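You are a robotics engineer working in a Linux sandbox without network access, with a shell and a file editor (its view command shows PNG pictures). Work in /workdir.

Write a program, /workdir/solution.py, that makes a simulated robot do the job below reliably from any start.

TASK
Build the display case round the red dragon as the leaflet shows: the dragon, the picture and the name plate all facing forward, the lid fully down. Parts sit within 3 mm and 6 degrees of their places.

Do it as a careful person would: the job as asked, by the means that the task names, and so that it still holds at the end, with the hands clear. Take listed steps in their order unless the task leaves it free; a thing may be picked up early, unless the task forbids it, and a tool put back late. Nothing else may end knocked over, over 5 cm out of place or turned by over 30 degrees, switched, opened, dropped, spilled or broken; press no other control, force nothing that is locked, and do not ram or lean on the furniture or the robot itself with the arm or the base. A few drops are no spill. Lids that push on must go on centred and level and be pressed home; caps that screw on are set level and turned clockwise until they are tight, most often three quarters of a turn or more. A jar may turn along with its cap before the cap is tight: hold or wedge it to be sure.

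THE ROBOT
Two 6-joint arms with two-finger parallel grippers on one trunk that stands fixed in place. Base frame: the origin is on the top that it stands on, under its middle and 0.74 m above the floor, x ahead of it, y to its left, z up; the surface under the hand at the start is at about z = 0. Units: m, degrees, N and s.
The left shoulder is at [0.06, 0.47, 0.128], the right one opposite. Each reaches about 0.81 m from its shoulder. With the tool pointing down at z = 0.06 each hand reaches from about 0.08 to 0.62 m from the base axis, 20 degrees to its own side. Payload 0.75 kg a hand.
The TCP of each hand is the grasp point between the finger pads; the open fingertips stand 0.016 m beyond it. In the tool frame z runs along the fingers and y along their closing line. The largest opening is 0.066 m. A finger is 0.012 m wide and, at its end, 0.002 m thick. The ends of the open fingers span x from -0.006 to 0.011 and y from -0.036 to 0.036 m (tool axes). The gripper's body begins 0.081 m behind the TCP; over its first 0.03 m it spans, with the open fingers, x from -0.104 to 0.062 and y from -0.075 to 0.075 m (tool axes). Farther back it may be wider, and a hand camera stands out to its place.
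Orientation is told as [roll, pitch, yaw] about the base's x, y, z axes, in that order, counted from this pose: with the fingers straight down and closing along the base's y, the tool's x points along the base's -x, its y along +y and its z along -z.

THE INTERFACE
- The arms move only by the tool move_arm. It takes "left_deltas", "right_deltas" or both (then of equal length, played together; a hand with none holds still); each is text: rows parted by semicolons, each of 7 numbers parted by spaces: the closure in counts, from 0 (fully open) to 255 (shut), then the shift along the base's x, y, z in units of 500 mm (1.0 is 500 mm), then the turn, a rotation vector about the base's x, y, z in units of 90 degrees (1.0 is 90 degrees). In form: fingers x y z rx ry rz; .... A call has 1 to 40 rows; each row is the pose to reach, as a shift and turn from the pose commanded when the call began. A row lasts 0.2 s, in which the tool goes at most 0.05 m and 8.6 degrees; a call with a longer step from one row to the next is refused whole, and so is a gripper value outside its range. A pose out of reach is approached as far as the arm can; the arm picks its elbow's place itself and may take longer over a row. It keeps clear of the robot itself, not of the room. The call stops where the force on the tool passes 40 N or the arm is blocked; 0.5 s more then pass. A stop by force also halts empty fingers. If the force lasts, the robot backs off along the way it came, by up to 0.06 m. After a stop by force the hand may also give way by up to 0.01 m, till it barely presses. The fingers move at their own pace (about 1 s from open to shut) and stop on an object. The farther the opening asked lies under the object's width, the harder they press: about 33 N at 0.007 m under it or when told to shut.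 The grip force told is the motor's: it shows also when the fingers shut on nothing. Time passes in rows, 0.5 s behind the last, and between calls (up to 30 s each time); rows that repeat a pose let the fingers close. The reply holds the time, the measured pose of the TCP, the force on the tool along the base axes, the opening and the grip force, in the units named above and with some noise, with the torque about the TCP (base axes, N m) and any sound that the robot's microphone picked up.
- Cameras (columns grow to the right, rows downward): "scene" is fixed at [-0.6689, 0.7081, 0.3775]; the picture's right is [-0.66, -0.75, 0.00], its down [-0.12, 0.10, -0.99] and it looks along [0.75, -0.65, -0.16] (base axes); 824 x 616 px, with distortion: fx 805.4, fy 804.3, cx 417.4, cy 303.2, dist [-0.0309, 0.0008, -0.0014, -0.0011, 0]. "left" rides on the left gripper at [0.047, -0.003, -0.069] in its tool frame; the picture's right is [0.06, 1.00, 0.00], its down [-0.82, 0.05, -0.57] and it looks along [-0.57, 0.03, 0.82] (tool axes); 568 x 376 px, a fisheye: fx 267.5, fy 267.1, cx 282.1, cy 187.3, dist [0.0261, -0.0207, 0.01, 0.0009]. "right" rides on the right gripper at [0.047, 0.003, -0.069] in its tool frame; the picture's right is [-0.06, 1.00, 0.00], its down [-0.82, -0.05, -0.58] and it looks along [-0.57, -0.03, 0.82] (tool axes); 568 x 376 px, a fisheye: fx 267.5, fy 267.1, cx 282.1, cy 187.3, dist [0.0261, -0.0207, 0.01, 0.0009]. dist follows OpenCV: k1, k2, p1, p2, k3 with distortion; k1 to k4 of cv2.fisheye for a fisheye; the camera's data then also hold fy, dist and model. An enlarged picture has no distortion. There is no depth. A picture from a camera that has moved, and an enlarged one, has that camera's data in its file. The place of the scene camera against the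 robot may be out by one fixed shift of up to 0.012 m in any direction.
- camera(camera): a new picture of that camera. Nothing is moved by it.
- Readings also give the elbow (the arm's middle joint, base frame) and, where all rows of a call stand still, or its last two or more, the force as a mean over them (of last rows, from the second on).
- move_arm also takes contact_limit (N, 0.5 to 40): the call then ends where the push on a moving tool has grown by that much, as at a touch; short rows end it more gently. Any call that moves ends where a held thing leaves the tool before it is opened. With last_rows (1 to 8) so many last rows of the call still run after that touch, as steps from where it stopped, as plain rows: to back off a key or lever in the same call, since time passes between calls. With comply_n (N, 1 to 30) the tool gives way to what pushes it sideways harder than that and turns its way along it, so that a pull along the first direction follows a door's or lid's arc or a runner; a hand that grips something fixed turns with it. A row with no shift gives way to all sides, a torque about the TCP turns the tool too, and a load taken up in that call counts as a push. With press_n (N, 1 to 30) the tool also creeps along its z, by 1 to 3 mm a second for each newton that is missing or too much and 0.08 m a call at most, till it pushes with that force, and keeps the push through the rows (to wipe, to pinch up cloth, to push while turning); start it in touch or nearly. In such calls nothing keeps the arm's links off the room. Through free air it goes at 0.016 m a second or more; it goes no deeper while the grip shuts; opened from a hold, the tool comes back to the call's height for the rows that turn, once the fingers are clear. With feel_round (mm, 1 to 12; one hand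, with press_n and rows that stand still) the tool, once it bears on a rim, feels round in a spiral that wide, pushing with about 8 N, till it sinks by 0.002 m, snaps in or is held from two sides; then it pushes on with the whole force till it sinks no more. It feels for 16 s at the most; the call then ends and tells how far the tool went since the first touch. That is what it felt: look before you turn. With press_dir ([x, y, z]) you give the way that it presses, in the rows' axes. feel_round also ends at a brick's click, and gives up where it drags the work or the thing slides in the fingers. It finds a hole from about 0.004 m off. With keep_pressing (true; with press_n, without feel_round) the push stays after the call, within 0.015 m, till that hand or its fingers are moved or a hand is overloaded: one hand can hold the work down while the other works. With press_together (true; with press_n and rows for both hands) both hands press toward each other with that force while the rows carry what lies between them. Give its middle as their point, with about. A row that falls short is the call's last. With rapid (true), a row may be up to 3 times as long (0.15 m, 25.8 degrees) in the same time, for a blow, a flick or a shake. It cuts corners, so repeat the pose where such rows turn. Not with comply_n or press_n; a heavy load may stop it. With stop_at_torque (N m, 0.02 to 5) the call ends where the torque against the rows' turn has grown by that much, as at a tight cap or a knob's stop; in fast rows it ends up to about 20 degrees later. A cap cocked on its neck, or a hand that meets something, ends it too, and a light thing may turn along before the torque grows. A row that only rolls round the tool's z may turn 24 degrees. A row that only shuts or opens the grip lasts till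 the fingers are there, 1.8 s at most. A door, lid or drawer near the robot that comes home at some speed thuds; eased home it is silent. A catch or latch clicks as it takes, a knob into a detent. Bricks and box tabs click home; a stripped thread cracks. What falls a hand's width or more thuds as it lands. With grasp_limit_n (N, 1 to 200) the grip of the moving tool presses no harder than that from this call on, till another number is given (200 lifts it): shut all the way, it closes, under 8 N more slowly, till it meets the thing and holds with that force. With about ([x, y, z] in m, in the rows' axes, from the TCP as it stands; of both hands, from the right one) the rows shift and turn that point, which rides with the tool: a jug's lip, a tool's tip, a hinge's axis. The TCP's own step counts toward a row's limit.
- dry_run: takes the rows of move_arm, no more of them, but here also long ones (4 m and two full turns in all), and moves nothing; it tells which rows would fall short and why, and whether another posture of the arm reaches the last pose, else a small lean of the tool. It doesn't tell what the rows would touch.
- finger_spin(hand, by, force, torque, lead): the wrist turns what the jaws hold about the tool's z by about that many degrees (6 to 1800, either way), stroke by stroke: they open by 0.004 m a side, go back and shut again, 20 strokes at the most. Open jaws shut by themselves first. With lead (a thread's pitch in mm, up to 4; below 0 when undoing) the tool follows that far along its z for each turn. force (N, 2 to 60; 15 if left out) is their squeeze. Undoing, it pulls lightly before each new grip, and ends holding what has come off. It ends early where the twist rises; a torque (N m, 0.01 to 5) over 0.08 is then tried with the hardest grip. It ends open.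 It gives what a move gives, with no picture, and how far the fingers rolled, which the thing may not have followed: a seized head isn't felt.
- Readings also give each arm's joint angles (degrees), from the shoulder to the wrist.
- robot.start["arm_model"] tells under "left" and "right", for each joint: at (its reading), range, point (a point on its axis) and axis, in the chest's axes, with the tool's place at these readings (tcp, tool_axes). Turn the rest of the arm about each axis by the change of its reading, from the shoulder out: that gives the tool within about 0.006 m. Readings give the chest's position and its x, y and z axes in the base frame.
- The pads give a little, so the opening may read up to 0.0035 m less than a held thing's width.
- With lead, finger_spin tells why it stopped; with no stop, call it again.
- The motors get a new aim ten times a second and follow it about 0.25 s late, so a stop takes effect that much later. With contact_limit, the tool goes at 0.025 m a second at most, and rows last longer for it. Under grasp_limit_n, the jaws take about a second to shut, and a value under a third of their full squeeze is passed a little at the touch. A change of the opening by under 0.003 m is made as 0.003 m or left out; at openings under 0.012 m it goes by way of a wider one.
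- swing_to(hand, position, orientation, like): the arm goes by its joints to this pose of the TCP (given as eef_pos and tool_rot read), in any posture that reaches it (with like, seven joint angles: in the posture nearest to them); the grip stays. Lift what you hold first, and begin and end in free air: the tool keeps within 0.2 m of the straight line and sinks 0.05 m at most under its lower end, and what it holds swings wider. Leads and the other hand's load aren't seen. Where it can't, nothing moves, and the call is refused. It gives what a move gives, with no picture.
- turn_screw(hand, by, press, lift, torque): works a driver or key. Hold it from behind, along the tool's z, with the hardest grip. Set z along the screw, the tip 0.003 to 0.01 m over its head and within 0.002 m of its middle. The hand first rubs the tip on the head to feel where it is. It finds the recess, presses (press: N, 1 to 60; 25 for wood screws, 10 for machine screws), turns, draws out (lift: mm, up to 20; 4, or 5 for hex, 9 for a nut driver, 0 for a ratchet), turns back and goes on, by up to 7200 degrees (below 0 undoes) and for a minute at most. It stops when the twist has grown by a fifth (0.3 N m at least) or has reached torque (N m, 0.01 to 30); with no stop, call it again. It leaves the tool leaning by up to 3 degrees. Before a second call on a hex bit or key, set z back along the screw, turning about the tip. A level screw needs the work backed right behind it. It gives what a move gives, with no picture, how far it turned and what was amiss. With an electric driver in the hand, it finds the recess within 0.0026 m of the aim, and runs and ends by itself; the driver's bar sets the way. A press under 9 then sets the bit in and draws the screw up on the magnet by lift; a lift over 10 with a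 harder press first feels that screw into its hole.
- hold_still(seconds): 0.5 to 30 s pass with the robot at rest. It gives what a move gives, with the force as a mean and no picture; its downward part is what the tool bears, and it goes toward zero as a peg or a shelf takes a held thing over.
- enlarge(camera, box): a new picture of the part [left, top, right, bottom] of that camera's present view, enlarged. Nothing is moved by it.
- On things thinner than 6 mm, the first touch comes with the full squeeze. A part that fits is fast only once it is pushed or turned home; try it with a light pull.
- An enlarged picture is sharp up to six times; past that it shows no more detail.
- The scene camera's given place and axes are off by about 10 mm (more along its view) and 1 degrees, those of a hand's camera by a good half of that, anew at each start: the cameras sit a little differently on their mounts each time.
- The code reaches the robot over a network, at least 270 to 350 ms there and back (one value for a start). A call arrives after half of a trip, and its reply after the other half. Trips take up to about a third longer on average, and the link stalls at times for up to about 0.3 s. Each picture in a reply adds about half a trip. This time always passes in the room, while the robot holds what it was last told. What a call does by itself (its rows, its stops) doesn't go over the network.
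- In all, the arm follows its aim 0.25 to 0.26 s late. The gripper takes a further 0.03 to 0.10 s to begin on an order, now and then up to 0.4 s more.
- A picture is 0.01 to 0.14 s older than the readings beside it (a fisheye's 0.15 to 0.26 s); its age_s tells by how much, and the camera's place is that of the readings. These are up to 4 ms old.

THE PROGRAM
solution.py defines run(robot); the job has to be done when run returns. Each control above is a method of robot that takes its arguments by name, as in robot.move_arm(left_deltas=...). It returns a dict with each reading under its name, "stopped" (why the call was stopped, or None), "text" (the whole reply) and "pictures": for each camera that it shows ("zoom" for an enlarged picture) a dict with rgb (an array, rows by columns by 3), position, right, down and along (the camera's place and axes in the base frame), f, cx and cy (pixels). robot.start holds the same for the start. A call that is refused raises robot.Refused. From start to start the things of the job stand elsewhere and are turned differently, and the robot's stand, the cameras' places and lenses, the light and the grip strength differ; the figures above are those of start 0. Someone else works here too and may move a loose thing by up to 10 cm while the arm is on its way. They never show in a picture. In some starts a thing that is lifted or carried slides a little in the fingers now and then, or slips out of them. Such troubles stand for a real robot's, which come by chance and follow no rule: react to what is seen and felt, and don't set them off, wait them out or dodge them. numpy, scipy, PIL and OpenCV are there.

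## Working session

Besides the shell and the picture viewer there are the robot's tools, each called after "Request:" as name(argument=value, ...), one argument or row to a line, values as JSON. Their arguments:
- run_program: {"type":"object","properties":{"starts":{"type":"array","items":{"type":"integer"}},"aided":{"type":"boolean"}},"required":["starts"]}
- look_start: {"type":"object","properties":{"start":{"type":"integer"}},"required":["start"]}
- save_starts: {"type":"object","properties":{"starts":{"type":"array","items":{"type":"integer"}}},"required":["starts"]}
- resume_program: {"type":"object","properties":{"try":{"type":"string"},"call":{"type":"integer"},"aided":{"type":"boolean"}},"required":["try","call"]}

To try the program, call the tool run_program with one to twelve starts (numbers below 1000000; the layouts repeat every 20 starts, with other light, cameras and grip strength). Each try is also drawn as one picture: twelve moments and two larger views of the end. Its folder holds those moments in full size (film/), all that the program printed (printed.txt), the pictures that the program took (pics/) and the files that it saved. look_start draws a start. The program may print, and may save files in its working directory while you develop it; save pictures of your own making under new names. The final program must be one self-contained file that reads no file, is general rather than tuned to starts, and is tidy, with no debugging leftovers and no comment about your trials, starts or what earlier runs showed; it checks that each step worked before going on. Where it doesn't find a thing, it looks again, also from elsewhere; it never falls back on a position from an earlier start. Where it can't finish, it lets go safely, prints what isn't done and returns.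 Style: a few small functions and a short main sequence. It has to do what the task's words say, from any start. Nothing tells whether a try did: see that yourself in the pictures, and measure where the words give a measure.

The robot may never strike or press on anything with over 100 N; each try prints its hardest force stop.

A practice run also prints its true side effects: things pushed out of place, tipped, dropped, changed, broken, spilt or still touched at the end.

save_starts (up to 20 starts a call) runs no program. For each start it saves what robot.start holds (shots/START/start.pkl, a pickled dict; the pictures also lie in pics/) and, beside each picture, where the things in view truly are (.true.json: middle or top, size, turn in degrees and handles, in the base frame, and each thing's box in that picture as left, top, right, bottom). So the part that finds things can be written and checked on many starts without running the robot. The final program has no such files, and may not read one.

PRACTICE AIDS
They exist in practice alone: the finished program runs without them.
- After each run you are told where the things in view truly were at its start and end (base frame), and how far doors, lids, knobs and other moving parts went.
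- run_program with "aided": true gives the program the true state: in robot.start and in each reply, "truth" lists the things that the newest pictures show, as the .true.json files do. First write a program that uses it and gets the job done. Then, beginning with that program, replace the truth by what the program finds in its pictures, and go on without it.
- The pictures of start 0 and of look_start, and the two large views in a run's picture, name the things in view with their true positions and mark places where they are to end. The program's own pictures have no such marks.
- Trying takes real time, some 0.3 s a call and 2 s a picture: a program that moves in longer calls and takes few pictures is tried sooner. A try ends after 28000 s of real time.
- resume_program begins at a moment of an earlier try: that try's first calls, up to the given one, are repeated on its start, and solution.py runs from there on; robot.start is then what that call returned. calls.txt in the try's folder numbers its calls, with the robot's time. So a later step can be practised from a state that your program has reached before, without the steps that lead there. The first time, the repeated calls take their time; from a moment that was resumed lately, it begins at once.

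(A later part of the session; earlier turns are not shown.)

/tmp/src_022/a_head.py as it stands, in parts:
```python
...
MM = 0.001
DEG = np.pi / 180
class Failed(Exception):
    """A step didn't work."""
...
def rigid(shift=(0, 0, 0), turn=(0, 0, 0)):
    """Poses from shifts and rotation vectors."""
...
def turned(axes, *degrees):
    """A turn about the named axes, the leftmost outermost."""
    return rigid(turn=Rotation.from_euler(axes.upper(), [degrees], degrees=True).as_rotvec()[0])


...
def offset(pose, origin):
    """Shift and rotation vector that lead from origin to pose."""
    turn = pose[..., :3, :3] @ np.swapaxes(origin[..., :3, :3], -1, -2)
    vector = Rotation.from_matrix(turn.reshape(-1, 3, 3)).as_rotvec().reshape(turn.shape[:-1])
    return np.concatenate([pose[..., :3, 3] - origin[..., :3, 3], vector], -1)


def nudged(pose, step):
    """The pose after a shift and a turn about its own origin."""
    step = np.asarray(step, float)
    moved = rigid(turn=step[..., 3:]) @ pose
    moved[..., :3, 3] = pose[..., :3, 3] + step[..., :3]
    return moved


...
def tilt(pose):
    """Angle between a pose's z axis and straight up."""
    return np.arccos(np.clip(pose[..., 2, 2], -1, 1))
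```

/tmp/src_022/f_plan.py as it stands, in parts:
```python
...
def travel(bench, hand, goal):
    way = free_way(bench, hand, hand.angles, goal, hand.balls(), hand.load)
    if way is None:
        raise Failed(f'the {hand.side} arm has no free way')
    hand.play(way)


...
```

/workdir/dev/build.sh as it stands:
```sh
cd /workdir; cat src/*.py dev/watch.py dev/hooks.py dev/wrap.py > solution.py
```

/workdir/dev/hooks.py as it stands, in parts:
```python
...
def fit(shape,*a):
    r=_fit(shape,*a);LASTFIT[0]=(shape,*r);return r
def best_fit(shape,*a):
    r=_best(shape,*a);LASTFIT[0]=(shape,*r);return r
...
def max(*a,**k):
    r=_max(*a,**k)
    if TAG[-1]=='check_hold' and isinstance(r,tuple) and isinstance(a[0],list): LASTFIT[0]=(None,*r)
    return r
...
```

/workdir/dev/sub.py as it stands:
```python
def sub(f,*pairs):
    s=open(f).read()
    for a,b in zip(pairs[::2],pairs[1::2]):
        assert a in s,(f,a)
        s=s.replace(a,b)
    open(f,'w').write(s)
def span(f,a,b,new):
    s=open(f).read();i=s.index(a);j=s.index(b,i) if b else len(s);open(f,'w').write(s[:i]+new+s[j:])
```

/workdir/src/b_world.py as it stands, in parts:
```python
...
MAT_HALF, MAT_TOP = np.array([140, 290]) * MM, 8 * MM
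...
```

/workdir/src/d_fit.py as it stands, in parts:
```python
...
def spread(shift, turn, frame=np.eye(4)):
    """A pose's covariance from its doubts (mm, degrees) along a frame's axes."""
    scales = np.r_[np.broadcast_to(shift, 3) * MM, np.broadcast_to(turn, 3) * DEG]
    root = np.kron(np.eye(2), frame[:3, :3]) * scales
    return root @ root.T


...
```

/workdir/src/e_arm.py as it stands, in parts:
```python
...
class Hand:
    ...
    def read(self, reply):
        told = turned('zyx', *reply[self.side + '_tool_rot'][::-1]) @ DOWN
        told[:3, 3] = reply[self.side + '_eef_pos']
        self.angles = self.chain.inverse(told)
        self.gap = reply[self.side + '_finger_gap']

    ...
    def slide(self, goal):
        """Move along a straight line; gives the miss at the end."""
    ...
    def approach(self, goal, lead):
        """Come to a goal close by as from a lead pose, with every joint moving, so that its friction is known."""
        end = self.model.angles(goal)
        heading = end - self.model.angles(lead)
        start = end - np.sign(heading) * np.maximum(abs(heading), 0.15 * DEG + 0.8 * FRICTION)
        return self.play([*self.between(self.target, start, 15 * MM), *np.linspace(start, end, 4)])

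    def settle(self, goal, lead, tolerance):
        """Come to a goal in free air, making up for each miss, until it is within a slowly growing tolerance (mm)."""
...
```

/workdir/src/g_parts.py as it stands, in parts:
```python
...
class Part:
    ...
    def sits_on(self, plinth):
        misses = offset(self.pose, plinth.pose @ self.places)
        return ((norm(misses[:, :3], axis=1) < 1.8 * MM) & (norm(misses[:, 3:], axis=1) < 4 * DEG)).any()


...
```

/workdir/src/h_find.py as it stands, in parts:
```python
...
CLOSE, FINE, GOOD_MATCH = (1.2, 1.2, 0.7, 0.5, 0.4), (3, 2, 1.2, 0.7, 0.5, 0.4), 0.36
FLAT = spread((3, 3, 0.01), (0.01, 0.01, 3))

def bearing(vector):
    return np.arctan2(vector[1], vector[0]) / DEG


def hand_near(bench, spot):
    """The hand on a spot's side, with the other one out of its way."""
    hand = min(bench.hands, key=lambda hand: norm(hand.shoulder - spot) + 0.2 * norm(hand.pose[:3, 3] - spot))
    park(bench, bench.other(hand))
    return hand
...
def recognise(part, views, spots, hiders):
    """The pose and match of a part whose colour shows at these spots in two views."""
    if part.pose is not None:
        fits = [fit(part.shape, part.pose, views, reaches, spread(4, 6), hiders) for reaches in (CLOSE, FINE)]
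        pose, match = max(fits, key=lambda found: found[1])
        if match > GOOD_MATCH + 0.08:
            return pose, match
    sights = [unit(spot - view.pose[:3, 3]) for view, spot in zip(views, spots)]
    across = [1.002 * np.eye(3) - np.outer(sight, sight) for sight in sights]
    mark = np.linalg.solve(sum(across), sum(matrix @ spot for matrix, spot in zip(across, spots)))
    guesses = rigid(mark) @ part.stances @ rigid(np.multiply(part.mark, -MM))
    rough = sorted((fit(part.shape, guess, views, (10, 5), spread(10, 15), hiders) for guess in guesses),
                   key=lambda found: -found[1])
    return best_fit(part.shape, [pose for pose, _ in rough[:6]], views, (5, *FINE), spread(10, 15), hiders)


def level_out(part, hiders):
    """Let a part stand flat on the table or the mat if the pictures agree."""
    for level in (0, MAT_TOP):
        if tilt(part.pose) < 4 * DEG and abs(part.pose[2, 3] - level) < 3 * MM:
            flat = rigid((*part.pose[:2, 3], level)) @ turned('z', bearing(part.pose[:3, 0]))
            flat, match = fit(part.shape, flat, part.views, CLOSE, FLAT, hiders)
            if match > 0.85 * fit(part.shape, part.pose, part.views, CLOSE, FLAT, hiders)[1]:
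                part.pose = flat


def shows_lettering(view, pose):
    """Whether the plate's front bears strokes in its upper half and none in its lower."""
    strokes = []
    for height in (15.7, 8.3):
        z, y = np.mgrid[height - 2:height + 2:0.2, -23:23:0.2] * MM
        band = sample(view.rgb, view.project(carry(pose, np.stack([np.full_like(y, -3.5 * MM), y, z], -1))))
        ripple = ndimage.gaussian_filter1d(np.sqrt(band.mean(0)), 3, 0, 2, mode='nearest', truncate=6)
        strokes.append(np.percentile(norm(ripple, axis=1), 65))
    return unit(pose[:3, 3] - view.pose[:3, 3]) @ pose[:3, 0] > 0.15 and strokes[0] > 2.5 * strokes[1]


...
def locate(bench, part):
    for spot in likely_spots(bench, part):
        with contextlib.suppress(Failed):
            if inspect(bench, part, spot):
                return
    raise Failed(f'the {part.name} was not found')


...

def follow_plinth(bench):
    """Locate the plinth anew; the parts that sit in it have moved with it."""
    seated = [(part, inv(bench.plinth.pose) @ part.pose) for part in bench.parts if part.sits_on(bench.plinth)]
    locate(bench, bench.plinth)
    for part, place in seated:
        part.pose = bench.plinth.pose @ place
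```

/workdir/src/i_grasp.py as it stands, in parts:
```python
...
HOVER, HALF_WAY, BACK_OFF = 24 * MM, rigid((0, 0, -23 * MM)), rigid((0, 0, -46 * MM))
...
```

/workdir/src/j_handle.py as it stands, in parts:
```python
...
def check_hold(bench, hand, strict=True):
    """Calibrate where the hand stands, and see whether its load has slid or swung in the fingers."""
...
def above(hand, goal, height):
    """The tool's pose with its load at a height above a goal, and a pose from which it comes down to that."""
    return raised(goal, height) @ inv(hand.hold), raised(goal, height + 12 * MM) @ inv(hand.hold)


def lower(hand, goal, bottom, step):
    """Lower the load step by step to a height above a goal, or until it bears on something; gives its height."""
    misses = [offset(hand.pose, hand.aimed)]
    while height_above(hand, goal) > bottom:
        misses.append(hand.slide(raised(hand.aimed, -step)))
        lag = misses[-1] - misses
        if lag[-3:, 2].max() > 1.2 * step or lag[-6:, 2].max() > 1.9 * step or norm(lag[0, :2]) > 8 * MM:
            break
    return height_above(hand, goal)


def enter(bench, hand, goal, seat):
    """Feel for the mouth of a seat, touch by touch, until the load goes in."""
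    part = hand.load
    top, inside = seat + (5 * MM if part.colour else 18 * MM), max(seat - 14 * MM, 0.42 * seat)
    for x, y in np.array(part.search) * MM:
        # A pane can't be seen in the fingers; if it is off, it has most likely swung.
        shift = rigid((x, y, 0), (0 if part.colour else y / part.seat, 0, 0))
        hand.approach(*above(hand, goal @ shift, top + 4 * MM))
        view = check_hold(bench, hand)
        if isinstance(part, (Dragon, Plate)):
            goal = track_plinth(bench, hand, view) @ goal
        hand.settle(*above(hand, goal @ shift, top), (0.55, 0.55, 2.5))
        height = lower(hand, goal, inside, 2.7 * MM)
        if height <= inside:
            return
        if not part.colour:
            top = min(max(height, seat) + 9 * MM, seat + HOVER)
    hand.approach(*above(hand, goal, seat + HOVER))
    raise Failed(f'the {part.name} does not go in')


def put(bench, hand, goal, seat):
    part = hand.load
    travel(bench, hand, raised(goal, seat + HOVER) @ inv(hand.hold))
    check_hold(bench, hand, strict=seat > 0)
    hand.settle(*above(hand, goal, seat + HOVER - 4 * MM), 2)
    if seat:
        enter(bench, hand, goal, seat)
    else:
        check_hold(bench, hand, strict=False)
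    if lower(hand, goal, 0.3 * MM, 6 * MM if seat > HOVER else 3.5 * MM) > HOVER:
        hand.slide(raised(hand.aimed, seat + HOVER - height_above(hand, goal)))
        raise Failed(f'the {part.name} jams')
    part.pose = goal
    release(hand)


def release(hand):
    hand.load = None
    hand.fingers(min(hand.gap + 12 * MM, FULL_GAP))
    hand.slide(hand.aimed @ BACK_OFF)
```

```bash
cd /workdir && cp -r src /tmp/src_024 && cat > /tmp/e.py <<'E'
exec(open('/workdir/dev/sub.py').read())
f='src/h_find.py'
sub(f,'''def bearing(vector):
    return np.arctan2(vector[1], vector[0]) / DEG
''','''def bearing(vector):
    return np.arctan2(vector[1], vector[0]) / DEG


def refit(shape, guesses, views, *rest):
    """The best fit from guesses that may be spot on or a little off."""
    return max((best_fit(shape, guesses, views, reaches, *rest) for reaches in (CLOSE, FINE)), key=lambda found: found[1])
''',
'''        fits = [fit(part.shape, part.pose, views, reaches, spread(4, 6), hiders) for reaches in (CLOSE, FINE)]
        pose, match = max(fits, key=lambda found: found[1])
''','''        pose, match = refit(part.shape, [part.pose], views, spread(4, 6), hiders)
''')
span(f,'def level_out','def shows_lettering','''def level_out(part, hiders):
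    """Let a part stand flat on the table or the mat if the pictures agree; the plinth always does."""
    level = min((0, MAT_TOP), key=lambda height: abs(part.pose[2, 3] - height))
    if tilt(part.pose) < 4 * DEG and abs(part.pose[2, 3] - level) < 4 * MM:
        flat = rigid((*part.pose[:2, 3], level)) @ turned('z', bearing(part.pose[:3, 0]))
        flat, match = refit(part.shape, [flat], part.views, FLAT, hiders)
        if isinstance(part, Plinth) or match > 0.85 * fit(part.shape, part.pose, part.views, CLOSE, FLAT, hiders)[1]:
            part.pose = flat


''')
span(f,'def follow_plinth',None,'''def follow_plinth(bench):
    """Locate the plinth anew; the parts that sit in it have moved with it."""
    plinth, before = bench.plinth, bench.plinth.pose
    seated = [part for part in bench.parts if part.sits_on(plinth)]
    locate(bench, plinth)
    # Panes blur the fit, so with them a slight move is only partly believed.
    move = offset(plinth.pose, before)
    if any(isinstance(part, Pane) for part in seated) and norm(move[:3]) < 1.3 * MM and norm(move[3:]) < DEG:
        plinth.pose = nudged(before, move / 3)
    for part in seated:
        part.pose = plinth.pose @ inv(before) @ part.pose


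''')
f='src/j_handle.py'
sub(f,'''        lag = misses[-1] - misses
        if lag[-3:, 2].max() > 1.2 * step or lag[-6:, 2].max() > 1.9 * step or norm(lag[0, :2]) > 8 * MM:
            break
''','''        lag = misses[-1] - misses
        held_up = lag[-3:, 2].max() > 1.2 * step or lag[-6:, 2].max() > 1.9 * step or lag[0, 2] > 9 * MM
        if held_up or norm(lag[0, :2]) > 8 * MM:
            break
''',
'''    hand.approach(*above(hand, goal, seat + HOVER))
    raise Failed(f'the {part.name} does not go in')''','''    raise Failed(f'the {part.name} does not go in')''')
span(f,'def put(','def release','''def put(bench, hand, goal, seat):
    """Set the load down, into a seat of this depth; if that fails, draw it straight out again."""
    part = hand.load
    travel(bench, hand, above(hand, goal, seat + HOVER)[0])
    check_hold(bench, hand, strict=seat > 0)
    try:
        hand.settle(*above(hand, goal, seat + HOVER - 4 * MM), 2)
        if seat:
            enter(bench, hand, goal, seat)
        else:
            check_hold(bench, hand, strict=False)
        if lower(hand, goal, 0.3 * MM, 6 * MM if seat > HOVER else 3.5 * MM) > HOVER:
            raise Failed(f'the {part.name} jams')
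    except Failed:
        hand.slide(above(hand, goal, seat + HOVER)[0])
        raise
    part.pose = goal
    release(hand)


''')
E
python3 /tmp/e.py; grep -n "lower" runs/02[34]_*/log.txt | grep -E "@[0-9]{1,2}\.[0-9]$" | awk '{print $NF}' | sed 's/.*@//' | sort -n | awk '{printf "%s ",$1}' | cut -c1-1500
```

```text
0.0 0.0 0.0 0.0 0.0 0.0 0.0 0.0 0.0 0.1 0.1 0.1 0.1 0.1 0.1 0.1 0.1 0.1 0.1 0.1 0.1 0.1 0.1 0.1 0.1 0.2 0.2 0.2 0.2 0.2 0.2 0.2 0.2 0.2 0.2 0.2 0.3 0.3 0.3 0.3 0.3 0.4 0.4 0.4 0.4 0.4 0.4 0.5 0.5 0.5 0.5 0.5 0.5 0.5 0.6 0.6 0.6 0.6 0.6 0.7 0.7 0.8 0.8 0.9 0.9 0.9 1.2 1.5 1.5 1.6 1.6 1.7 1.8 1.9 1.9 1.9 2.0 2.0 2.0 2.1 2.1 2.2 2.2 2.2 2.2 2.3 2.4 2.5 2.5 2.6 2.6 2.7 2.8 2.9 2.9 2.9 2.9 2.9 3.1 3.1 3.1 3.1 3.1 3.2 3.2 3.2 3.2 3.2 3.2 3.3 3.4 3.4 3.5 3.5 3.5 3.5 3.6 3.6 3.7 3.7 3.7 3.8 3.8 3.8 3.8 3.8 3.9 3.9 3.9 4.0 4.0 4.0 4.0 4.0 4.1 4.2 4.2 4.3 4.3 4.3 4.3 4.3 4.3 4.4 4.4 4.4 4.4 4.7 4.8 6.2 6.4 6.5 6.5 6.6 6.6 6.7 6.8 7.0 7.0 7.1 7.3 7.3 7.4 7.5 7.5 7.7 7.8 8.1 8.2 8.2 8.9 9.5 9.9 10.0 10.7 10.8 11.3 11.7 29.8 30.0 30.9 31.7 31.9 32.9 34.3 38.8 38.9 39.7 39.9 40.2 40.4 40.5 40.6 40.9 41.5 41.7 42.2 42.3 42.6 43.0 43.1 43.9 44.2 44.7 44.9 82.0 82.6 82.7 82.7 83.3 83.3 83.3 83.4 83.5 83.5 83.6 83.8 83.9 83.9 84.0 84.3 84.4 84.4 84.6 84.6 84.6 84.6 84.6 84.6 84.7 84.7 84.7 84.8 84.9 85.0 85.0 85.0 85.1 85.2 85.2 85.3 85.3 85.4 85.5 85.5 85.5 85.5 85.6 85.6 85.7 85.7 85.8 85.8 85.9 85.9 96.8 96.8 97.0 97.2 97.5 97.5 97.7 97.7 97.8 97.9 98.0 98.0 98.0 98.1 98.2 98.2 98.3 98.3 98.3 98.3 98.4 98.5 98.5 98.5 98.5 98.6 98.6 98.6 98.6 98.6 98.6 98.7 98.7 98.8 98.8 98.8 98.9 98.9 99.0 99.0 99.0 99.1 99.1 99.1 99.1 99.2 99.2 99.3 99.4 99.4 99.5 99.5 99.5 99.5 99.5 99.5 99.5 99.5 99.6 99.6 99.6 99.6 99.7 99.8 99.8 99.8 99.8 99.8 99.9 99.9 99.9 
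```

```bash
cd /workdir && sed -i 's/or lag\[0, 2\] > 9 \* MM$/or misses[-1][2] > 11 * MM/' src/j_handle.py && grep -n "held_up" src/j_handle.py && sh dev/build.sh && python3 -c "
import ast;ast.parse(open('solution.py').read())"
```

```text
76:        held_up = lag[-3:, 2].max() > 1.2 * step or lag[-6:, 2].max() > 1.9 * step or misses[-1][2] > 11 * MM
77:        if held_up or norm(lag[0, :2]) > 8 * MM:
```

Request:
run_program(
  starts=[4,11,0,1,2,3,5,7,9,12],
  aided=true,
)

```text
start 4: the program ran to its end; ended at 494 s after 266 calls; force stops 0; side effects: none; picture: runs/025_start4/film.png
truly, at the start (base frame, m): dragon figurine middle [0.208, -0.172, 0.049], turned 117.0 degrees; name plate middle [0.258, -0.205, 0.02], turned -81.0 degrees; backdrop panel middle [0.429, 0.13, 0.058], turned -90.0 degrees; acrylic pane middle [0.369, 0.13, 0.058], turned -90.0 degrees; acrylic pane middle [0.309, 0.13, 0.058], turned -90.0 degrees; acrylic pane middle [0.249, 0.13, 0.058], turned -90.0 degrees; case lid middle [0.381, -0.267, 0.025], turned -171.0 degrees; case plinth middle [0.336, -0.055, 0.073], turned -90.0 degrees; work board middle [0.34, -0.055, 0.016], turned -90.0 degrees; display case leaflet middle [0.6, -0.058, 0.133], turned -90.0 degrees
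truly, at the end (base frame, m): dragon figurine middle [0.352, -0.056, 0.075], turned -90.0 degrees; name plate middle [0.274, -0.055, 0.043], turned -90.0 degrees; backdrop panel middle [0.407, -0.054, 0.16], turned -102.0 degrees; acrylic pane middle [0.369, 0.13, 0.058], turned -90.0 degrees; acrylic pane middle [0.309, 0.13, 0.058], turned -90.0 degrees; acrylic pane middle [0.249, 0.13, 0.058], turned -90.0 degrees; case lid middle [0.381, -0.267, 0.025], turned -171.0 degrees
Trying again: the right arm was stopped: stopped in row 1 (right hand): the held thing left the tool; the commanded pose is now the measured one.
Trying again: the left arm was stopped: stopped in row 5 (left hand): the held thing left the tool; the commanded pose is now the measured one.
Trying again: the backdrop is not in the fingers.
Trying again: the backdrop is not in the fingers.
Trying again: the backdrop is not in the fingers.
Stopped: the backdrop would not go into its place. Not in place: backdrop, left pane, front pane, right pane, lid.

start 11: the program ran to its end; ended at 1293 s after 798 calls; force stops 0; side effects: none; picture: runs/025_start11/film.png
truly, at the start (base frame, m): dragon figurine middle [0.116, -0.228, 0.049], turned -46.0 degrees; name plate middle [0.081, -0.013, 0.008], turned -117.0 degrees; backdrop panel middle [0.329, 0.18, 0.058], turned -90.0 degrees; acrylic pane middle [0.269, 0.18, 0.058], turned -90.0 degrees; acrylic pane middle [0.209, 0.18, 0.058], turned -90.0 degrees; acrylic pane middle [0.149, 0.18, 0.058], turned -90.0 degrees; case lid middle [0.295, -0.19, 0.025], turned -90.0 degrees; display case leaflet middle [0.503, -0.071, 0.133], turned -89.0 degrees; case plinth middle [0.236, -0.005, 0.073], turned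 -90.0 degrees; work board middle [0.24, -0.005, 0.016], turned -90.0 degrees
truly, at the end (base frame, m): dragon figurine middle [0.251, -0.005, 0.075], turned -90.0 degrees; name plate middle [0.174, -0.005, 0.043], turned -90.0 degrees; backdrop panel middle [0.3, -0.005, 0.088], turned -90.0 degrees; acrylic pane middle [0.25, 0.045, 0.088], turned 0.0 degrees; acrylic pane middle [0.2, -0.005, 0.088], turned 90.0 degrees; acrylic pane middle [0.25, -0.054, 0.088], turned 180.0 degrees; case lid middle [0.25, -0.004, 0.147], turned 90.0 degrees
Trying again: the left arm fell short.
Trying again: the right arm was stopped: stopped in row 5 (right hand): the held thing left the tool; the commanded pose is now the measured one.
Trying again: the backdrop jams.
The display case is built.

start 0: the program ran to its end; ended at 1434 s after 986 calls; force stops 0; side effects: none; picture: runs/025_start0/film.png
truly, at the start (base frame, m): dragon figurine middle [0.143, -0.123, 0.049], turned -80.0 degrees; name plate middle [0.194, -0.317, 0.016], turned -109.0 degrees; backdrop panel middle [0.329, 0.18, 0.058], turned -90.0 degrees; acrylic pane middle [0.269, 0.18, 0.058], turned -90.0 degrees; acrylic pane middle [0.209, 0.18, 0.058], turned -90.0 degrees; acrylic pane middle [0.149, 0.18, 0.058], turned -90.0 degrees; case lid middle [0.295, -0.19, 0.025], turned -90.0 degrees; case plinth middle [0.236, -0.005, 0.073], turned -90.0 degrees; display case leaflet middle [0.5, -0.005, 0.133], turned -90.0 degrees; work board middle [0.24, -0.005, 0.016], turned -90.0 degrees
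truly, at the end (base frame, m): dragon figurine middle [0.251, -0.007, 0.075], turned -91.0 degrees; name plate middle [0.174, -0.005, 0.043], turned -90.0 degrees; backdrop panel middle [0.3, -0.006, 0.088], turned -90.0 degrees; acrylic pane middle [0.25, 0.044, 0.088], turned 0.0 degrees; acrylic pane middle [0.2, -0.005, 0.088], turned -90.0 degrees; acrylic pane middle [0.25, -0.055, 0.088], turned 180.0 degrees; case lid middle [0.25, -0.006, 0.147], turned -180.0 degrees
Trying again: the front pane jams.
Trying again: the front pane jams.
The display case is built.

start 1: the program ran to its end; ended at 894 s after 584 calls; force stops 0; side effects: none; picture: runs/025_start1/film.png
truly, at the start (base frame, m): dragon figurine middle [0.202, -0.053, 0.049], turned -61.0 degrees; name plate middle [0.127, 0.058, 0.008], turned 63.0 degrees; backdrop panel middle [0.379, 0.28, 0.058], turned -90.0 degrees; acrylic pane middle [0.319, 0.28, 0.058], turned -90.0 degrees; acrylic pane middle [0.259, 0.28, 0.058], turned -90.0 degrees; acrylic pane middle [0.199, 0.28, 0.058], turned -90.0 degrees; case lid middle [0.345, -0.09, 0.025], turned -90.0 degrees; case plinth middle [0.286, 0.095, 0.073], turned -90.0 degrees; work board middle [0.29, 0.095, 0.016], turned -90.0 degrees; display case leaflet middle [0.557, 0.113, 0.133], turned -91.0 degrees
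truly, at the end (base frame, m): dragon figurine middle [0.301, 0.094, 0.075], turned -90.0 degrees; name plate middle [0.224, 0.095, 0.043], turned -90.0 degrees; backdrop panel middle [0.35, 0.095, 0.088], turned -90.0 degrees; acrylic pane middle [0.3, 0.145, 0.088], turned 180.0 degrees; acrylic pane middle [0.25, 0.095, 0.088], turned 90.0 degrees; acrylic pane middle [0.3, 0.045, 0.088], turned 180.0 degrees; case lid middle [0.3, 0.095, 0.147], turned 0.0 degrees; case plinth middle [0.286, 0.095, 0.073], turned -90.0 degrees; work board middle [0.29, 0.095, 0.016], turned -90.0 degrees
The display case is built.

start 2: the program ran to its end; ended at 690 s after 443 calls; force stops 0; side effects: none; picture: runs/025_start2/film.png
truly, at the start (base frame, m): dragon figurine middle [0.081, -0.193, 0.045], turned 50.0 degrees; name plate middle [0.181, -0.238, 0.02], turned -5.0 degrees; backdrop panel middle [0.329, 0.13, 0.058], turned -90.0 degrees; acrylic pane middle [0.269, 0.13, 0.058], turned -90.0 degrees; acrylic pane middle [0.209, 0.13, 0.058], turned -90.0 degrees; acrylic pane middle [0.149, 0.13, 0.058], turned -90.0 degrees; case lid middle [0.295, -0.24, 0.025], turned -90.0 degrees; display case leaflet middle [0.504, -0.042, 0.133], turned -89.0 degrees; case plinth middle [0.236, -0.055, 0.073], turned -90.0 degrees; work board middle [0.24, -0.055, 0.016], turned -90.0 degrees
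truly, at the end (base frame, m): dragon figurine middle [0.251, -0.056, 0.075], turned -90.0 degrees; name plate middle [0.174, -0.054, 0.043], turned -90.0 degrees; backdrop panel middle [0.3, -0.055, 0.088], turned -90.0 degrees; acrylic pane middle [0.25, -0.005, 0.088], turned -180.0 degrees; acrylic pane middle [0.2, -0.055, 0.088], turned -90.0 degrees; acrylic pane middle [0.25, -0.104, 0.088], turned -180.0 degrees; case lid middle [0.25, -0.055, 0.147], turned 90.0 degrees
The display case is built.

start 3: the program ran to its end; ended at 867 s after 585 calls; force stops 0; side effects: none; picture: runs/025_start3/film.png
truly, at the start (base frame, m): dragon figurine middle [0.203, -0.027, 0.049], turned 2.0 degrees; name plate middle [0.254, -0.161, 0.02], turned -117.0 degrees; backdrop panel middle [0.429, 0.18, 0.058], turned -90.0 degrees; acrylic pane middle [0.369, 0.18, 0.058], turned -90.0 degrees; acrylic pane middle [0.309, 0.18, 0.058], turned -90.0 degrees; acrylic pane middle [0.249, 0.18, 0.058], turned -90.0 degrees; case lid middle [0.395, -0.19, 0.025], turned -90.0 degrees; case plinth middle [0.336, -0.005, 0.073], turned -90.0 degrees; work board middle [0.34, -0.005, 0.016], turned -90.0 degrees; display case leaflet middle [0.6, -0.005, 0.133], turned -90.0 degrees
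truly, at the end (base frame, m): dragon figurine middle [0.351, -0.005, 0.075], turned -90.0 degrees; name plate middle [0.274, -0.005, 0.043], turned -90.0 degrees; backdrop panel middle [0.401, -0.005, 0.088], turned -90.0 degrees; acrylic pane middle [0.351, 0.045, 0.088], turned 0.0 degrees; acrylic pane middle [0.301, -0.005, 0.088], turned -90.0 degrees; acrylic pane middle [0.351, -0.055, 0.088], turned -180.0 degrees; case lid middle [0.35, -0.004, 0.147], turned 0.0 degrees
Trying again: the right arm was stopped: stopped in row 6 (right hand): the held thing left the tool; the commanded pose is now the measured one.
Trying again: the right arm was stopped: stopped in row 4 (right hand): the held thing left the tool; the commanded pose is now the measured one.
The display case is built.

start 5: the program ran to its end; ended at 672 s after 411 calls; force stops 0; side effects: none; picture: runs/025_start5/film.png
truly, at the start (base frame, m): dragon figurine middle [0.29, -0.32, 0.014], turned 174.0 degrees; name plate middle [0.206, -0.162, 0.02], turned -90.0 degrees; backdrop panel middle [0.379, 0.23, 0.058], turned -90.0 degrees; acrylic pane middle [0.319, 0.23, 0.058], turned -90.0 degrees; acrylic pane middle [0.259, 0.23, 0.058], turned -90.0 degrees; acrylic pane middle [0.199, 0.23, 0.058], turned -90.0 degrees; case lid middle [0.345, -0.14, 0.025], turned -90.0 degrees; case plinth middle [0.286, 0.045, 0.073], turned -90.0 degrees; work board middle [0.29, 0.045, 0.016], turned -90.0 degrees; display case leaflet middle [0.55, 0.045, 0.133], turned -90.0 degrees
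truly, at the end (base frame, m): dragon figurine middle [0.301, 0.045, 0.075], turned -90.0 degrees; name plate middle [0.224, 0.045, 0.043], turned -90.0 degrees; backdrop panel middle [0.35, 0.045, 0.088], turned -90.0 degrees; acrylic pane middle [0.3, 0.095, 0.088], turned -180.0 degrees; acrylic pane middle [0.25, 0.045, 0.088], turned -90.0 degrees; acrylic pane middle [0.3, -0.005, 0.088], turned 0.0 degrees; case lid middle [0.299, 0.045, 0.147], turned 180.0 degrees
The display case is built.

start 7: the program ran to its end; ended at 733 s after 490 calls; force stops 0; side effects: none; picture: runs/025_start7/film.png
truly, at the start (base frame, m): dragon figurine middle [0.167, -0.288, 0.049], turned -11.0 degrees; name plate middle [0.218, -0.201, 0.02], turned -174.0 degrees; backdrop panel middle [0.379, 0.08, 0.058], turned -90.0 degrees; acrylic pane middle [0.319, 0.08, 0.058], turned -90.0 degrees; acrylic pane middle [0.259, 0.08, 0.058], turned -90.0 degrees; acrylic pane middle [0.199, 0.08, 0.058], turned -90.0 degrees; case lid middle [0.366, -0.327, 0.025], turned -168.0 degrees; case plinth middle [0.286, -0.105, 0.073], turned -90.0 degrees; work board middle [0.29, -0.105, 0.016], turned -90.0 degrees; display case leaflet middle [0.556, -0.116, 0.133], turned -91.0 degrees
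truly, at the end (base frame, m): dragon figurine middle [0.301, -0.105, 0.075], turned -90.0 degrees; name plate middle [0.225, -0.104, 0.043], turned -90.0 degrees; backdrop panel middle [0.351, -0.104, 0.088], turned -90.0 degrees; acrylic pane middle [0.301, -0.054, 0.088], turned 180.0 degrees; acrylic pane middle [0.251, -0.104, 0.088], turned -90.0 degrees; acrylic pane middle [0.301, -0.154, 0.088], turned 0.0 degrees; case lid middle [0.3, -0.104, 0.147], turned 90.0 degrees; case plinth middle [0.286, -0.104, 0.073], turned -90.0 degrees
The display case is built.

start 9: the program ran to its end; ended at 746 s after 482 calls; force stops 0; side effects: none; picture: runs/025_start9/film.png
truly, at the start (base frame, m): dragon figurine middle [0.12, -0.228, 0.049], turned 39.0 degrees; name plate middle [0.29, -0.315, 0.008], turned -155.0 degrees; backdrop panel middle [0.329, 0.18, 0.058], turned -90.0 degrees; acrylic pane middle [0.269, 0.18, 0.058], turned -90.0 degrees; acrylic pane middle [0.209, 0.18, 0.058], turned -90.0 degrees; acrylic pane middle [0.149, 0.18, 0.058], turned -90.0 degrees; case lid middle [0.278, -0.172, 0.025], turned 71.0 degrees; display case leaflet middle [0.495, 0.005, 0.133], turned -89.0 degrees; case plinth middle [0.236, -0.005, 0.073], turned -90.0 degrees; work board middle [0.24, -0.005, 0.016], turned -90.0 degrees
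truly, at the end (base frame, m): dragon figurine middle [0.251, -0.005, 0.075], turned -90.0 degrees; name plate middle [0.174, -0.005, 0.043], turned -90.0 degrees; backdrop panel middle [0.3, -0.005, 0.088], turned -90.0 degrees; acrylic pane middle [0.251, 0.045, 0.088], turned 180.0 degrees; acrylic pane middle [0.2, -0.004, 0.088], turned 90.0 degrees; acrylic pane middle [0.25, -0.054, 0.088], turned 180.0 degrees; case lid middle [0.251, -0.004, 0.147], turned 90.0 degrees
Trying again: the lid is no longer where it was.
The display case is built.

start 12: the program ran to its end; ended at 707 s after 433 calls; force stops 0; side effects: none; picture: runs/025_start12/film.png
truly, at the start (base frame, m): dragon figurine middle [0.154, -0.16, 0.049], turned 48.0 degrees; name plate middle [0.242, -0.152, 0.02], turned -56.0 degrees; backdrop panel middle [0.379, 0.23, 0.058], turned -90.0 degrees; acrylic pane middle [0.319, 0.23, 0.058], turned -90.0 degrees; acrylic pane middle [0.259, 0.23, 0.058], turned -90.0 degrees; acrylic pane middle [0.199, 0.23, 0.058], turned -90.0 degrees; case lid middle [0.342, -0.18, 0.025], turned 97.0 degrees; case plinth middle [0.286, 0.045, 0.073], turned -90.0 degrees; work board middle [0.29, 0.045, 0.016], turned -90.0 degrees; display case leaflet middle [0.554, 0.092, 0.133], turned -90.0 degrees
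truly, at the end (base frame, m): dragon figurine middle [0.3, 0.043, 0.075], turned -90.0 degrees; name plate middle [0.224, 0.045, 0.043], turned -91.0 degrees; backdrop panel middle [0.35, 0.045, 0.088], turned -90.0 degrees; acrylic pane middle [0.3, 0.095, 0.088], turned -180.0 degrees; acrylic pane middle [0.25, 0.045, 0.088], turned 90.0 degrees; acrylic pane middle [0.3, -0.005, 0.088], turned 0.0 degrees; case lid middle [0.3, 0.045, 0.147], turned -90.0 degrees
The display case is built.
```

```bash
cd /workdir && sh dev/lg 025_start4 | grep -n -B12 -A3 "RAISED" | head -90
```

```text
47- locate c106 v41 dragon [10.9 0.4 34 -0.2 0 -0.1]
48- inspect c110 v43 plinth True [11 0 36] m0.64 [0.1 0.1 -0 0 -0 -0 ] 
49- locate c110 v43 plinth [0.1 0.1 -0 0 -0 -0 ]
50- choose_move c110 v43 name plate right [0.3 0 10.6 0 -20 0 ] 0.056 [-65.9 0.2 31 0 -0 -0 ] 0.007
51- travel c111 v43 [-1 -1 -3]
52- L c112 v44 loc1 j0.6 m0.83 [-82.1 -150 8.2 -0 0.2 9 ] 
53- settle -1.7,-0.1,-4.3 -0.6,-0.2,-0.6 0.4,1.2,0.2
54- L c119 v45 loc1 j0.2 m0.82 [-81.9 -150 8.2 -0.1 -0.3 9 ] 
55- settle -0.3,0.4,0.7
56- L c122 v46 loc1 j0.4 m0.82 [-81.8 -150 8.3 -0 -0.6 9 ] 
57- H c125 v47 loc1 j0.5 m0.53 at [-80.3 -149.1 30.9 0 -3.4 9 ] tip [-0 0.1 13.6] gap 56.2 
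58- pick c125 v47
59: travel RAISED Failed('the right arm was stopped: stopped in row 1 (right hand): the held thing left the tool; the commanded pose is now the measured one') call 126 v 47
60: put RAISED Failed('the right arm was stopped: stopped in row 1 (right hand): the held thing left the tool; the commanded pose is now the measured one') call 126 v 47
61: H RAISED Failed('the name plate is not in the fingers') call 126 v 47
62- inspect c135 v51 name plate True [-82 -150 20] m0.83 [-81.2 -149.4 8.1 0 -0.8 9.2] 
63- locate c135 v51 name plate [-81.5 -149.4 8 0 0 9.2]
64- inspect c139 v53 plinth True [10 0 36] m0.57 [-0 0.2 -0 -0 -0 0.1] 
--
90- travel c181 v65 [-1 1 -0]
91- travel c182 v65 [2 -2 -1]
92- L c183 v66 loc1 j0.8 m0.51 [90 185 8 0 -1 0] 
93- settle 2.1,-2.6,-0.8 0.0,-0.7,-0.3
94- L c188 v67 loc1 j0.6 m0.51 [90 185 8 0 -1 0] 
95- settle 1.7,-1.1,2.1
96- L c191 v68 loc1 j0.4 m0.51 [90 185 8 0 -1 0] 
97- H c194 v69 loc1 j0.3 m0.51 at [88.4 185.6 52.8 -0 -0.4 -0.2] tip [-0 -1.3 77 ] gap 2.0 
98- pick c194 v69
99- travel c195 v69 [-2 1 2]
100- H c196 v70 loc1 j0.6 m0.51 at [58.1 -0.4 163.9 -0.5 0 0.1] tip [-0 -1.3 77 ] gap 2.0 
101- settle -1.2,0.8,-0.7
102: enter RAISED Failed('the left arm was stopped: stopped in row 5 (left hand): the held thing left the tool; the commanded pose is now the measured one') call 199 v 70
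103: put RAISED Failed('the left arm was stopped: stopped in row 5 (left hand): the held thing left the tool; the commanded pose is now the measured one') call 200 v 70
104: H RAISED Failed('the backdrop is not in the fingers') call 200 v 70
105- travel c203 v70 [-1 -2 -6]
106- inspect c207 v72 plinth True [10 0 36] m0.57 [0.2 -0 -0 0 0 0.2] 
107- locate c207 v72 plinth [0.2 -0 -0 0 0 0.2]
108- choose_move c207 v72 backdrop left [0 0 77 0 -40 -90] 0.003 [59.7 0.2 38 0 0 0.2] 0.1
109- travel c208 v72 [1 2 -1]
110- travel c209 v72 [0 -1 -3]
111- L c210 v73 loc1 j0.8 m0.57 [90 185 8 0 -1 0] 
112- settle 1.1,-1.8,-3.0 -0.1,-0.5,-0.3
113- L c215 v74 loc1 j0.4 m0.57 [90 185 8 0 -1 0] 
114- settle 0.3,-0.0,-0.5
115- L c218 v75 loc1 j1.0 m0.57 [90 185 8 0 -1 0] 
116: H RAISED Failed('the backdrop is not in the fingers') call 220 v 75
117: pick RAISED Failed('the backdrop is not in the fingers') call 220 v 75
118- travel c223 v75 [-2 0 -3]
119- inspect c227 v77 plinth True [10 0 36] m0.57 [0.2 -0.1 -0 -0 -0 0.1] 
120- locate c227 v77 plinth [0.2 -0.1 -0 -0 -0 0.1]
121- choose_move c227 v77 backdrop left [0 0 77 0 -40 -90] 0.003 [59.7 -0 38 -0 -0 0.1] 0.1
122- travel c228 v77 [1 2 -1]
123- travel c229 v77 [0 1 -1]
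124- L c230 v78 loc1 j0.9 m0.57 [90 185 8 0 -1 0] 
125- settle 0.9,0.4,-0.3
126- L c233 v79 loc1 j0.6 m0.57 [90 185 8 0 -1 0] 
127- settle 0.7,1.0,0.1
128- L c236 v80 loc1 j0.4 m0.57 [90 185 8 0 -1 0] 
129: H RAISED Failed('the backdrop is not in the fingers') call 238 v 80
130: pick RAISED Failed('the backdrop is not in the fingers') call 238 v 80
131- travel c241 v80 [-2 0 -3]
132- inspect c245 v82 plinth True [10 -0 36] m0.56 [0.3 0.1 0 0 0 0.3] 
133- locate c245 v82 plinth [0.3 0.1 0 0 0 0.3]
134- choose_move c245 v82 backdrop left [0 0 77 0 -40 -90] 0.003 [59.9 0.3 38 0 0 0.3] 0.1
135- travel c246 v82 [1 2 -0]
136- travel c247 v82 [-0 1 -1]
137- L c248 v83 loc1 j0.5 m0.56 [90 185 8 0 -1 0] 
138- settle 1.2,-0.1,0.7 -1.5,0.5,-0.5
139- L c253 v84 loc1 j0.5 m0.56 [90 185 8 0 -1 0] 
140- settle -0.1,0.4,0.0
141- L c256 v85 loc1 j0.8 m0.56 [90 185 8 0 -1 0] 
142: H RAISED Failed('the backdrop is not in the fingers') call 258 v 85
143: pick RAISED Failed('the backdrop is not in the fingers') call 258 v 85
144- travel c261 v85 [-2 -1 -4]
145- inspect c265 v87 plinth True [10 0 36] m0.57 [-0.1 -0 -0 -0 -0 -0 ] 
146- locate c265 v87 plinth [-0.1 -0 -0 -0 -0 -0 ]
```

View /workdir/runs/025_start4/film.png

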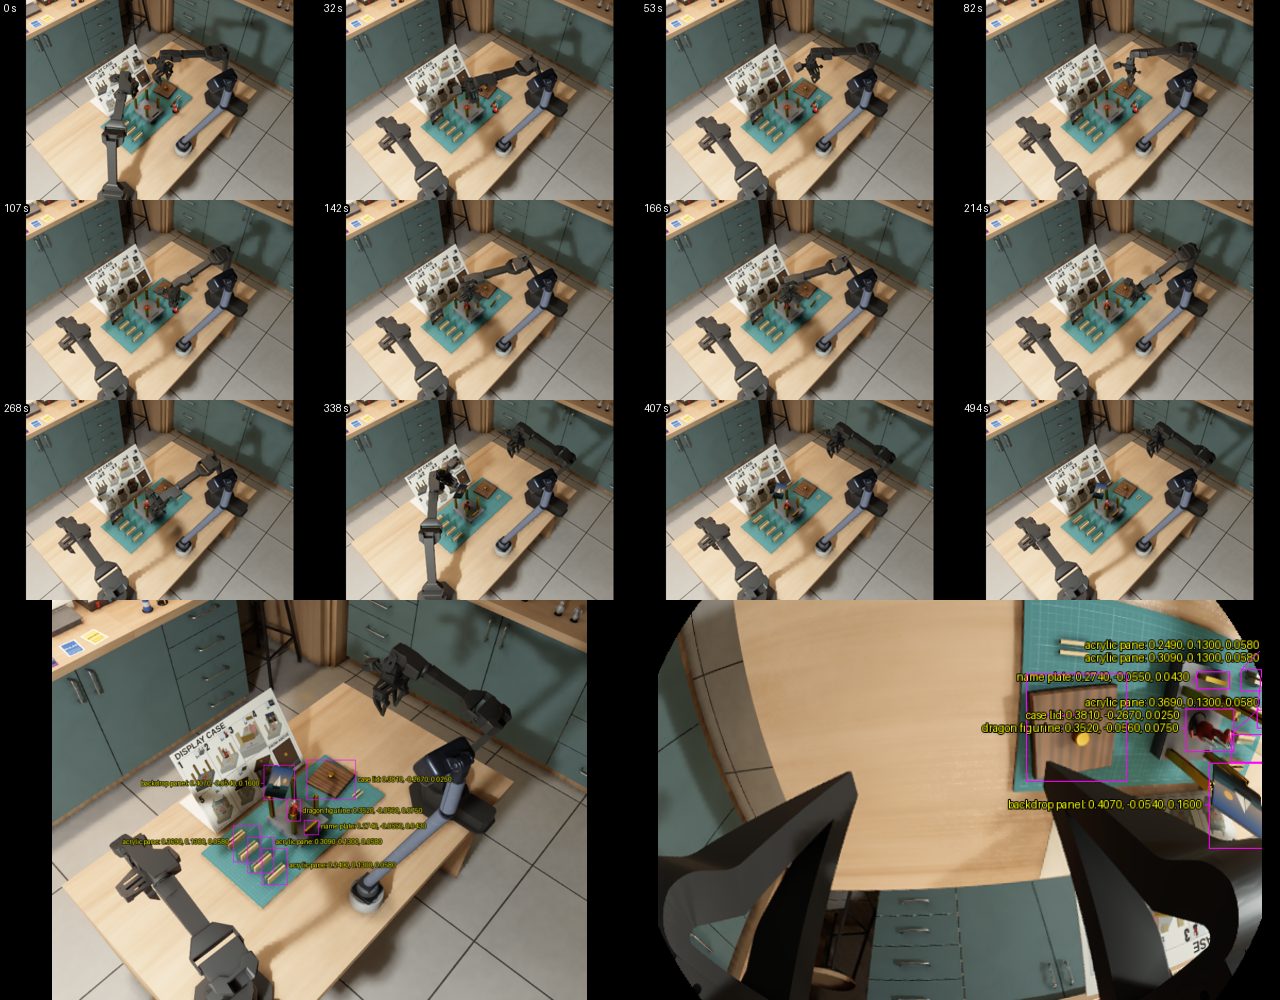

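```bash
cd /workdir && for r in $(ls runs | grep -E "^0(1[6-9]|2)"); do [ -f runs/$r/log.txt ] && sh dev/lg $r | awk -v r=$r '/choose_move/{buf=$0; next} / H c/{buf=buf "\n" $0} /left the tool/ && !seen[buf]++ {print r, buf; print "   ->", $1, substr($0, index($0,"stopped in"), 18), $(NF-2)}' | sed 's/loc1 j[0-9.]* //' | cut -c1-150; done
```

```text
017_start11  choose_move c237 v118 name plate right [0.3 0 13.1 0 -20 0 ] 0.056 [-66 0 31 0 0 0] 0.007
   -> pick stopped in row 4 ( 245
017_start11  choose_move c254 v125 name plate right [0.3 0 13.1 0 -20 0 ] 0.056 [-66 0 31 0 0 0] 0.007
   -> pick stopped in row 4 ( 262
020_start5  choose_move c485 v118 lid right [-0 -1.7 19.3 0 -20 -90 ] 0.022 [9.5 3.2 129.1 0.4 -0.3 -178.8] 0.008
 H c495 v122 m0.83 at [21.2 -144.6 30.7 -0.1 0.4 91.2] tip [-0.1 -2.1 18.2] gap 20.9 
   -> put stopped in row 4 ( 496
022_start10  choose_move c93 v42 name plate right [0.3 0 10.6 0 -20 0 ] 0.056 [-65.9 0.1 30.7 -0.5 0.1 0.1] 0.007
   -> pick stopped in row 4 ( 103
023_start15  choose_move c381 v87 lid left [0.6 -0.6 19.1 0 10 135 ] 0.022 [10.1 0.3 130 -0 0 -90.1] 0.008
 H c394 v91 m0.72 at [40.4 -162.5 8 0 0 7.9] tip [1.6 -2.3 37.8] gap 21.3 
 H c395 v92 m0.68 at [40.4 -162.5 8 0 0.1 7.9] tip [1.6 -2.3 37.9] gap 21.3 
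   -> travel stopped in row 1 ( 396
025_start11  choose_move c137 v49 name plate right [-0.8 0 12.1 180 -50 0 ] 0.056 [-115 -160 11.5 120 -90 0 ] 0.0
 H c155 v53 m0.90 at [-150 -11.6 30.7 153.6 -78.4 178.8] tip [0.9 -0 11.1] gap 55.1 
   -> travel stopped in row 5 ( 156
025_start3  choose_move c508 v101 lid right [-0.4 -0.8 19.1 0 -10 -120 ] 0.022 [10.1 -0.1 130 -0 -0 -180 ] 0.008
 H c521 v105 m0.83 at [54.1 -186.9 28.8 0.2 0.1 89.5] tip [-0.7 -1.1 18.4] gap 21.3 
   -> travel stopped in row 6 ( 522
025_start3  choose_move c528 v107 lid right [-0.4 -0.8 19.1 0 -10 -120 ] 0.022 [10.1 -0.1 130 -0 -0 -180 ] 0.008
 H c541 v111 m0.85 at [50.6 -194.6 29.2 0.4 0.4 90.2] tip [-0.5 -0.6 18.3] gap 21.3 
   -> travel stopped in row 4 ( 542
025_start4  choose_move c110 v43 name plate right [0.3 0 10.6 0 -20 0 ] 0.056 [-65.9 0.2 31 0 -0 -0 ] 0.007
 H c125 v47 m0.53 at [-80.3 -149.1 30.9 0 -3.4 9 ] tip [-0 0.1 13.6] gap 56.2 
   -> travel stopped in row 1 ( 126
025_start4  choose_move c180 v65 backdrop left [0 0 77 0 -40 -90] 0.003 [59.8 0.1 38 -0 0 0.1] 0.1
 H c194 v69 m0.51 at [88.4 185.6 52.8 -0 -0.4 -0.2] tip [-0 -1.3 77 ] gap 2.0 
 H c196 v70 m0.51 at [58.1 -0.4 163.9 -0.5 0 0.1] tip [-0 -1.3 77 ] gap 2.0 
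   -> enter stopped in row 5 ( 199
```

```bash
cd /workdir && for r in 025_start0 025_start11; do echo $r; sh dev/lg $r | grep -n -B9 -A1 -E "RAISED.*(jams|short)" | cut -c1-170; done
```

```text
025_start0
120- settle 2.1,0.4,-0.8 0.3,0.1,-0.1
121- H c297 v74 loc1 j0.2 m0.52 at [-38.8 1.2 160 0.1 -0 179.6] tip [-0 -0.6 68.2] gap 1.8 
122- settle 1.0,0.6,0.1 0.4,0.3,-0.6
123- lower c309 v74 -0.1,0.9,-0.1@103.5 -0.1,1.5,-0.1@100.7 -0.1,0.9,-0.1@99.3 -0.3,0.3,-0.1@99.2
124- H c311 v75 loc1 j0.1 m0.52 at [-39.1 0.1 149.9 0.6 0 179.6] tip [-0 -0.6 68.2] gap 1.8 
125- settle 0.2,0.5,-0.6
126- lower c322 v75 -0.5,-0.2,-0.1@92.6 -0.3,0.0,-0.1@89.8 -0.4,-0.3,-0.2@86.6 -0.3,-0.2,-0.2@84.9
127- enter c322 v75
128- lower c329 v75 -0.5,-0.6,-0.2@62.6 -0.4,-0.7,-0.2@56.7 -0.4,-1.3,-0.2@56.4 -0.2,-1.9,-0.2@55.4
129: put RAISED Failed('the front pane jams') call 330 v 75
130- H c331 v76 loc1 j0.2 m0.52 at [-41.1 1.3 165.5 0.5 -0.1 179.7] tip [-0 -0.6 68.2] gap 1.8 
--
159- lower c403 v87 -1.0,-0.6,-0.1@104.0 -0.9,-0.4,-0.1@101.3 -0.6,-0.7,-0.1@99.9 -0.7,-1.2,-0.2@99.5
160- H c405 v88 loc1 j0.3 m0.59 at [-39.2 1.3 151.5 -0.3 -0.1 179.9] tip [-0 -0.8 68.4] gap 1.8 
161- settle 0.2,0.5,0.8 -0.6,0.0,0.0
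162- lower c413 v88 -0.7,1.1,0.1@106.2 -0.6,1.0,0.1@103.6 -0.8,0.8,0.1@102.4 -0.7,0.7,0.0@102.7
163- H c415 v89 loc1 j0.2 m0.59 at [-39.8 -1.3 153.6 1.1 -0 179.8] tip [-0 -0.8 68.4] gap 1.8 
164- settle -0.1,-0.4,0.2 -0.7,0.3,-0.2 -0.5,-0.6,-0.9
165- lower c431 v89 -0.4,-2.0,-0.3@92.8 -0.3,-2.1,-0.3@90.0 -0.3,-2.1,-0.2@87.5 -0.5,-2.0,-0.3@85.0
166- enter c431 v89
167- lower c435 v89 -0.7,-2.4,-0.3@79.9 -0.7,-2.6,-0.3@74.6 -0.6,-2.8,-0.3@72.2 -0.4,-3.6,-0.3@72.1
168: put RAISED Failed('the front pane jams') call 436 v 89
169- H c437 v90 loc1 j0.3 m0.59 at [-40.7 1.6 165.9 0.4 -0.1 179.7] tip [-0 -0.8 68.4] gap 1.8 
025_start11
39- travel c91 v36 [-2 -0 2]
40- L c92 v37 loc1 j0.7 m0.72 [-149.4 -13.3 9.9 155.4 -77.8 176.9] 
41- settle 0.7,-1.2,-3.6 1.2,0.1,-1.1
42- L c97 v38 loc1 j0.5 m0.68 [-149.4 -13.3 9.9 154.8 -78.3 177.4] 
43- settle -0.1,0.9,0.6 0.0,-0.3,-0.8 -0.9,-0.1,-1.5
44- L c104 v39 loc1 j0.4 m0.68 [-149.3 -13.3 9.9 153.8 -78.6 178.5] 
45- H c107 v40 loc1 j0.4 m0.92 at [-151.9 -11.3 26.1 156.2 -76.1 175.7] tip [2.4 0.1 11.2] gap 55.1 
46- pick c107 v40
47-REPLY 108 left hand out of reach, approached as far as the arm can row 40 (row 40: the arm would meet the robot's body; short by 0.021 m and 0.0 degrees)
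48: travel RAISED Failed('the left arm fell short') call 110 v 40
49: put RAISED Failed('the left arm fell short') call 110 v 40
50- H c111 v41 loc1 j0.5 m0.86 at [-153 -11.6 61 161.3 -76.1 171.6] tip [2.5 0.1 11.4] gap 55.1 
--
189- settle 0.0,0.1,-1.3
190- H c408 v125 loc1 j0.5 m0.53 at [58.1 -0 159.6 -0 -0 -0.4] tip [-0 -0.7 68.9] gap 1.7 
191- settle 0.8,0.1,-1.3 -0.2,-0.5,-0.1
192- lower c421 v125 0.3,1.2,-0.1@101.6 0.4,1.2,-0.3@100.3 0.6,0.8,-0.3@98.6 0.7,0.5,-0.3@98.7
193- H c423 v126 loc1 j0.3 m0.53 at [59.4 0.9 150.2 0.6 -0.2 -0.2] tip [-0 -0.7 68.9] gap 1.7 
194- settle -0.4,-0.6,0.6 0.4,1.4,0.5 -1.9,0.5,0.2 -1.1,0.2,0.4
195- lower c440 v126 0.3,0.3,-0.1@96.4 0.3,0.4,-0.1@93.1 0.5,0.4,-0.1@89.5 0.5,0.3,-0.1@85.8
196- enter c440 v126
197- lower c448 v126 0.8,0.7,-0.3@55.1 0.5,1.6,-0.2@48.8 1.3,0.9,-0.2@48.7 1.2,0.2,-0.2@45.6
198: put RAISED Failed('the backdrop jams') call 449 v 126
199- H c450 v127 loc1 j0.3 m0.53 at [58.7 0.9 165.7 -0.4 0 -0.1] tip [-0 -0.7 68.9] gap 1.7 
```

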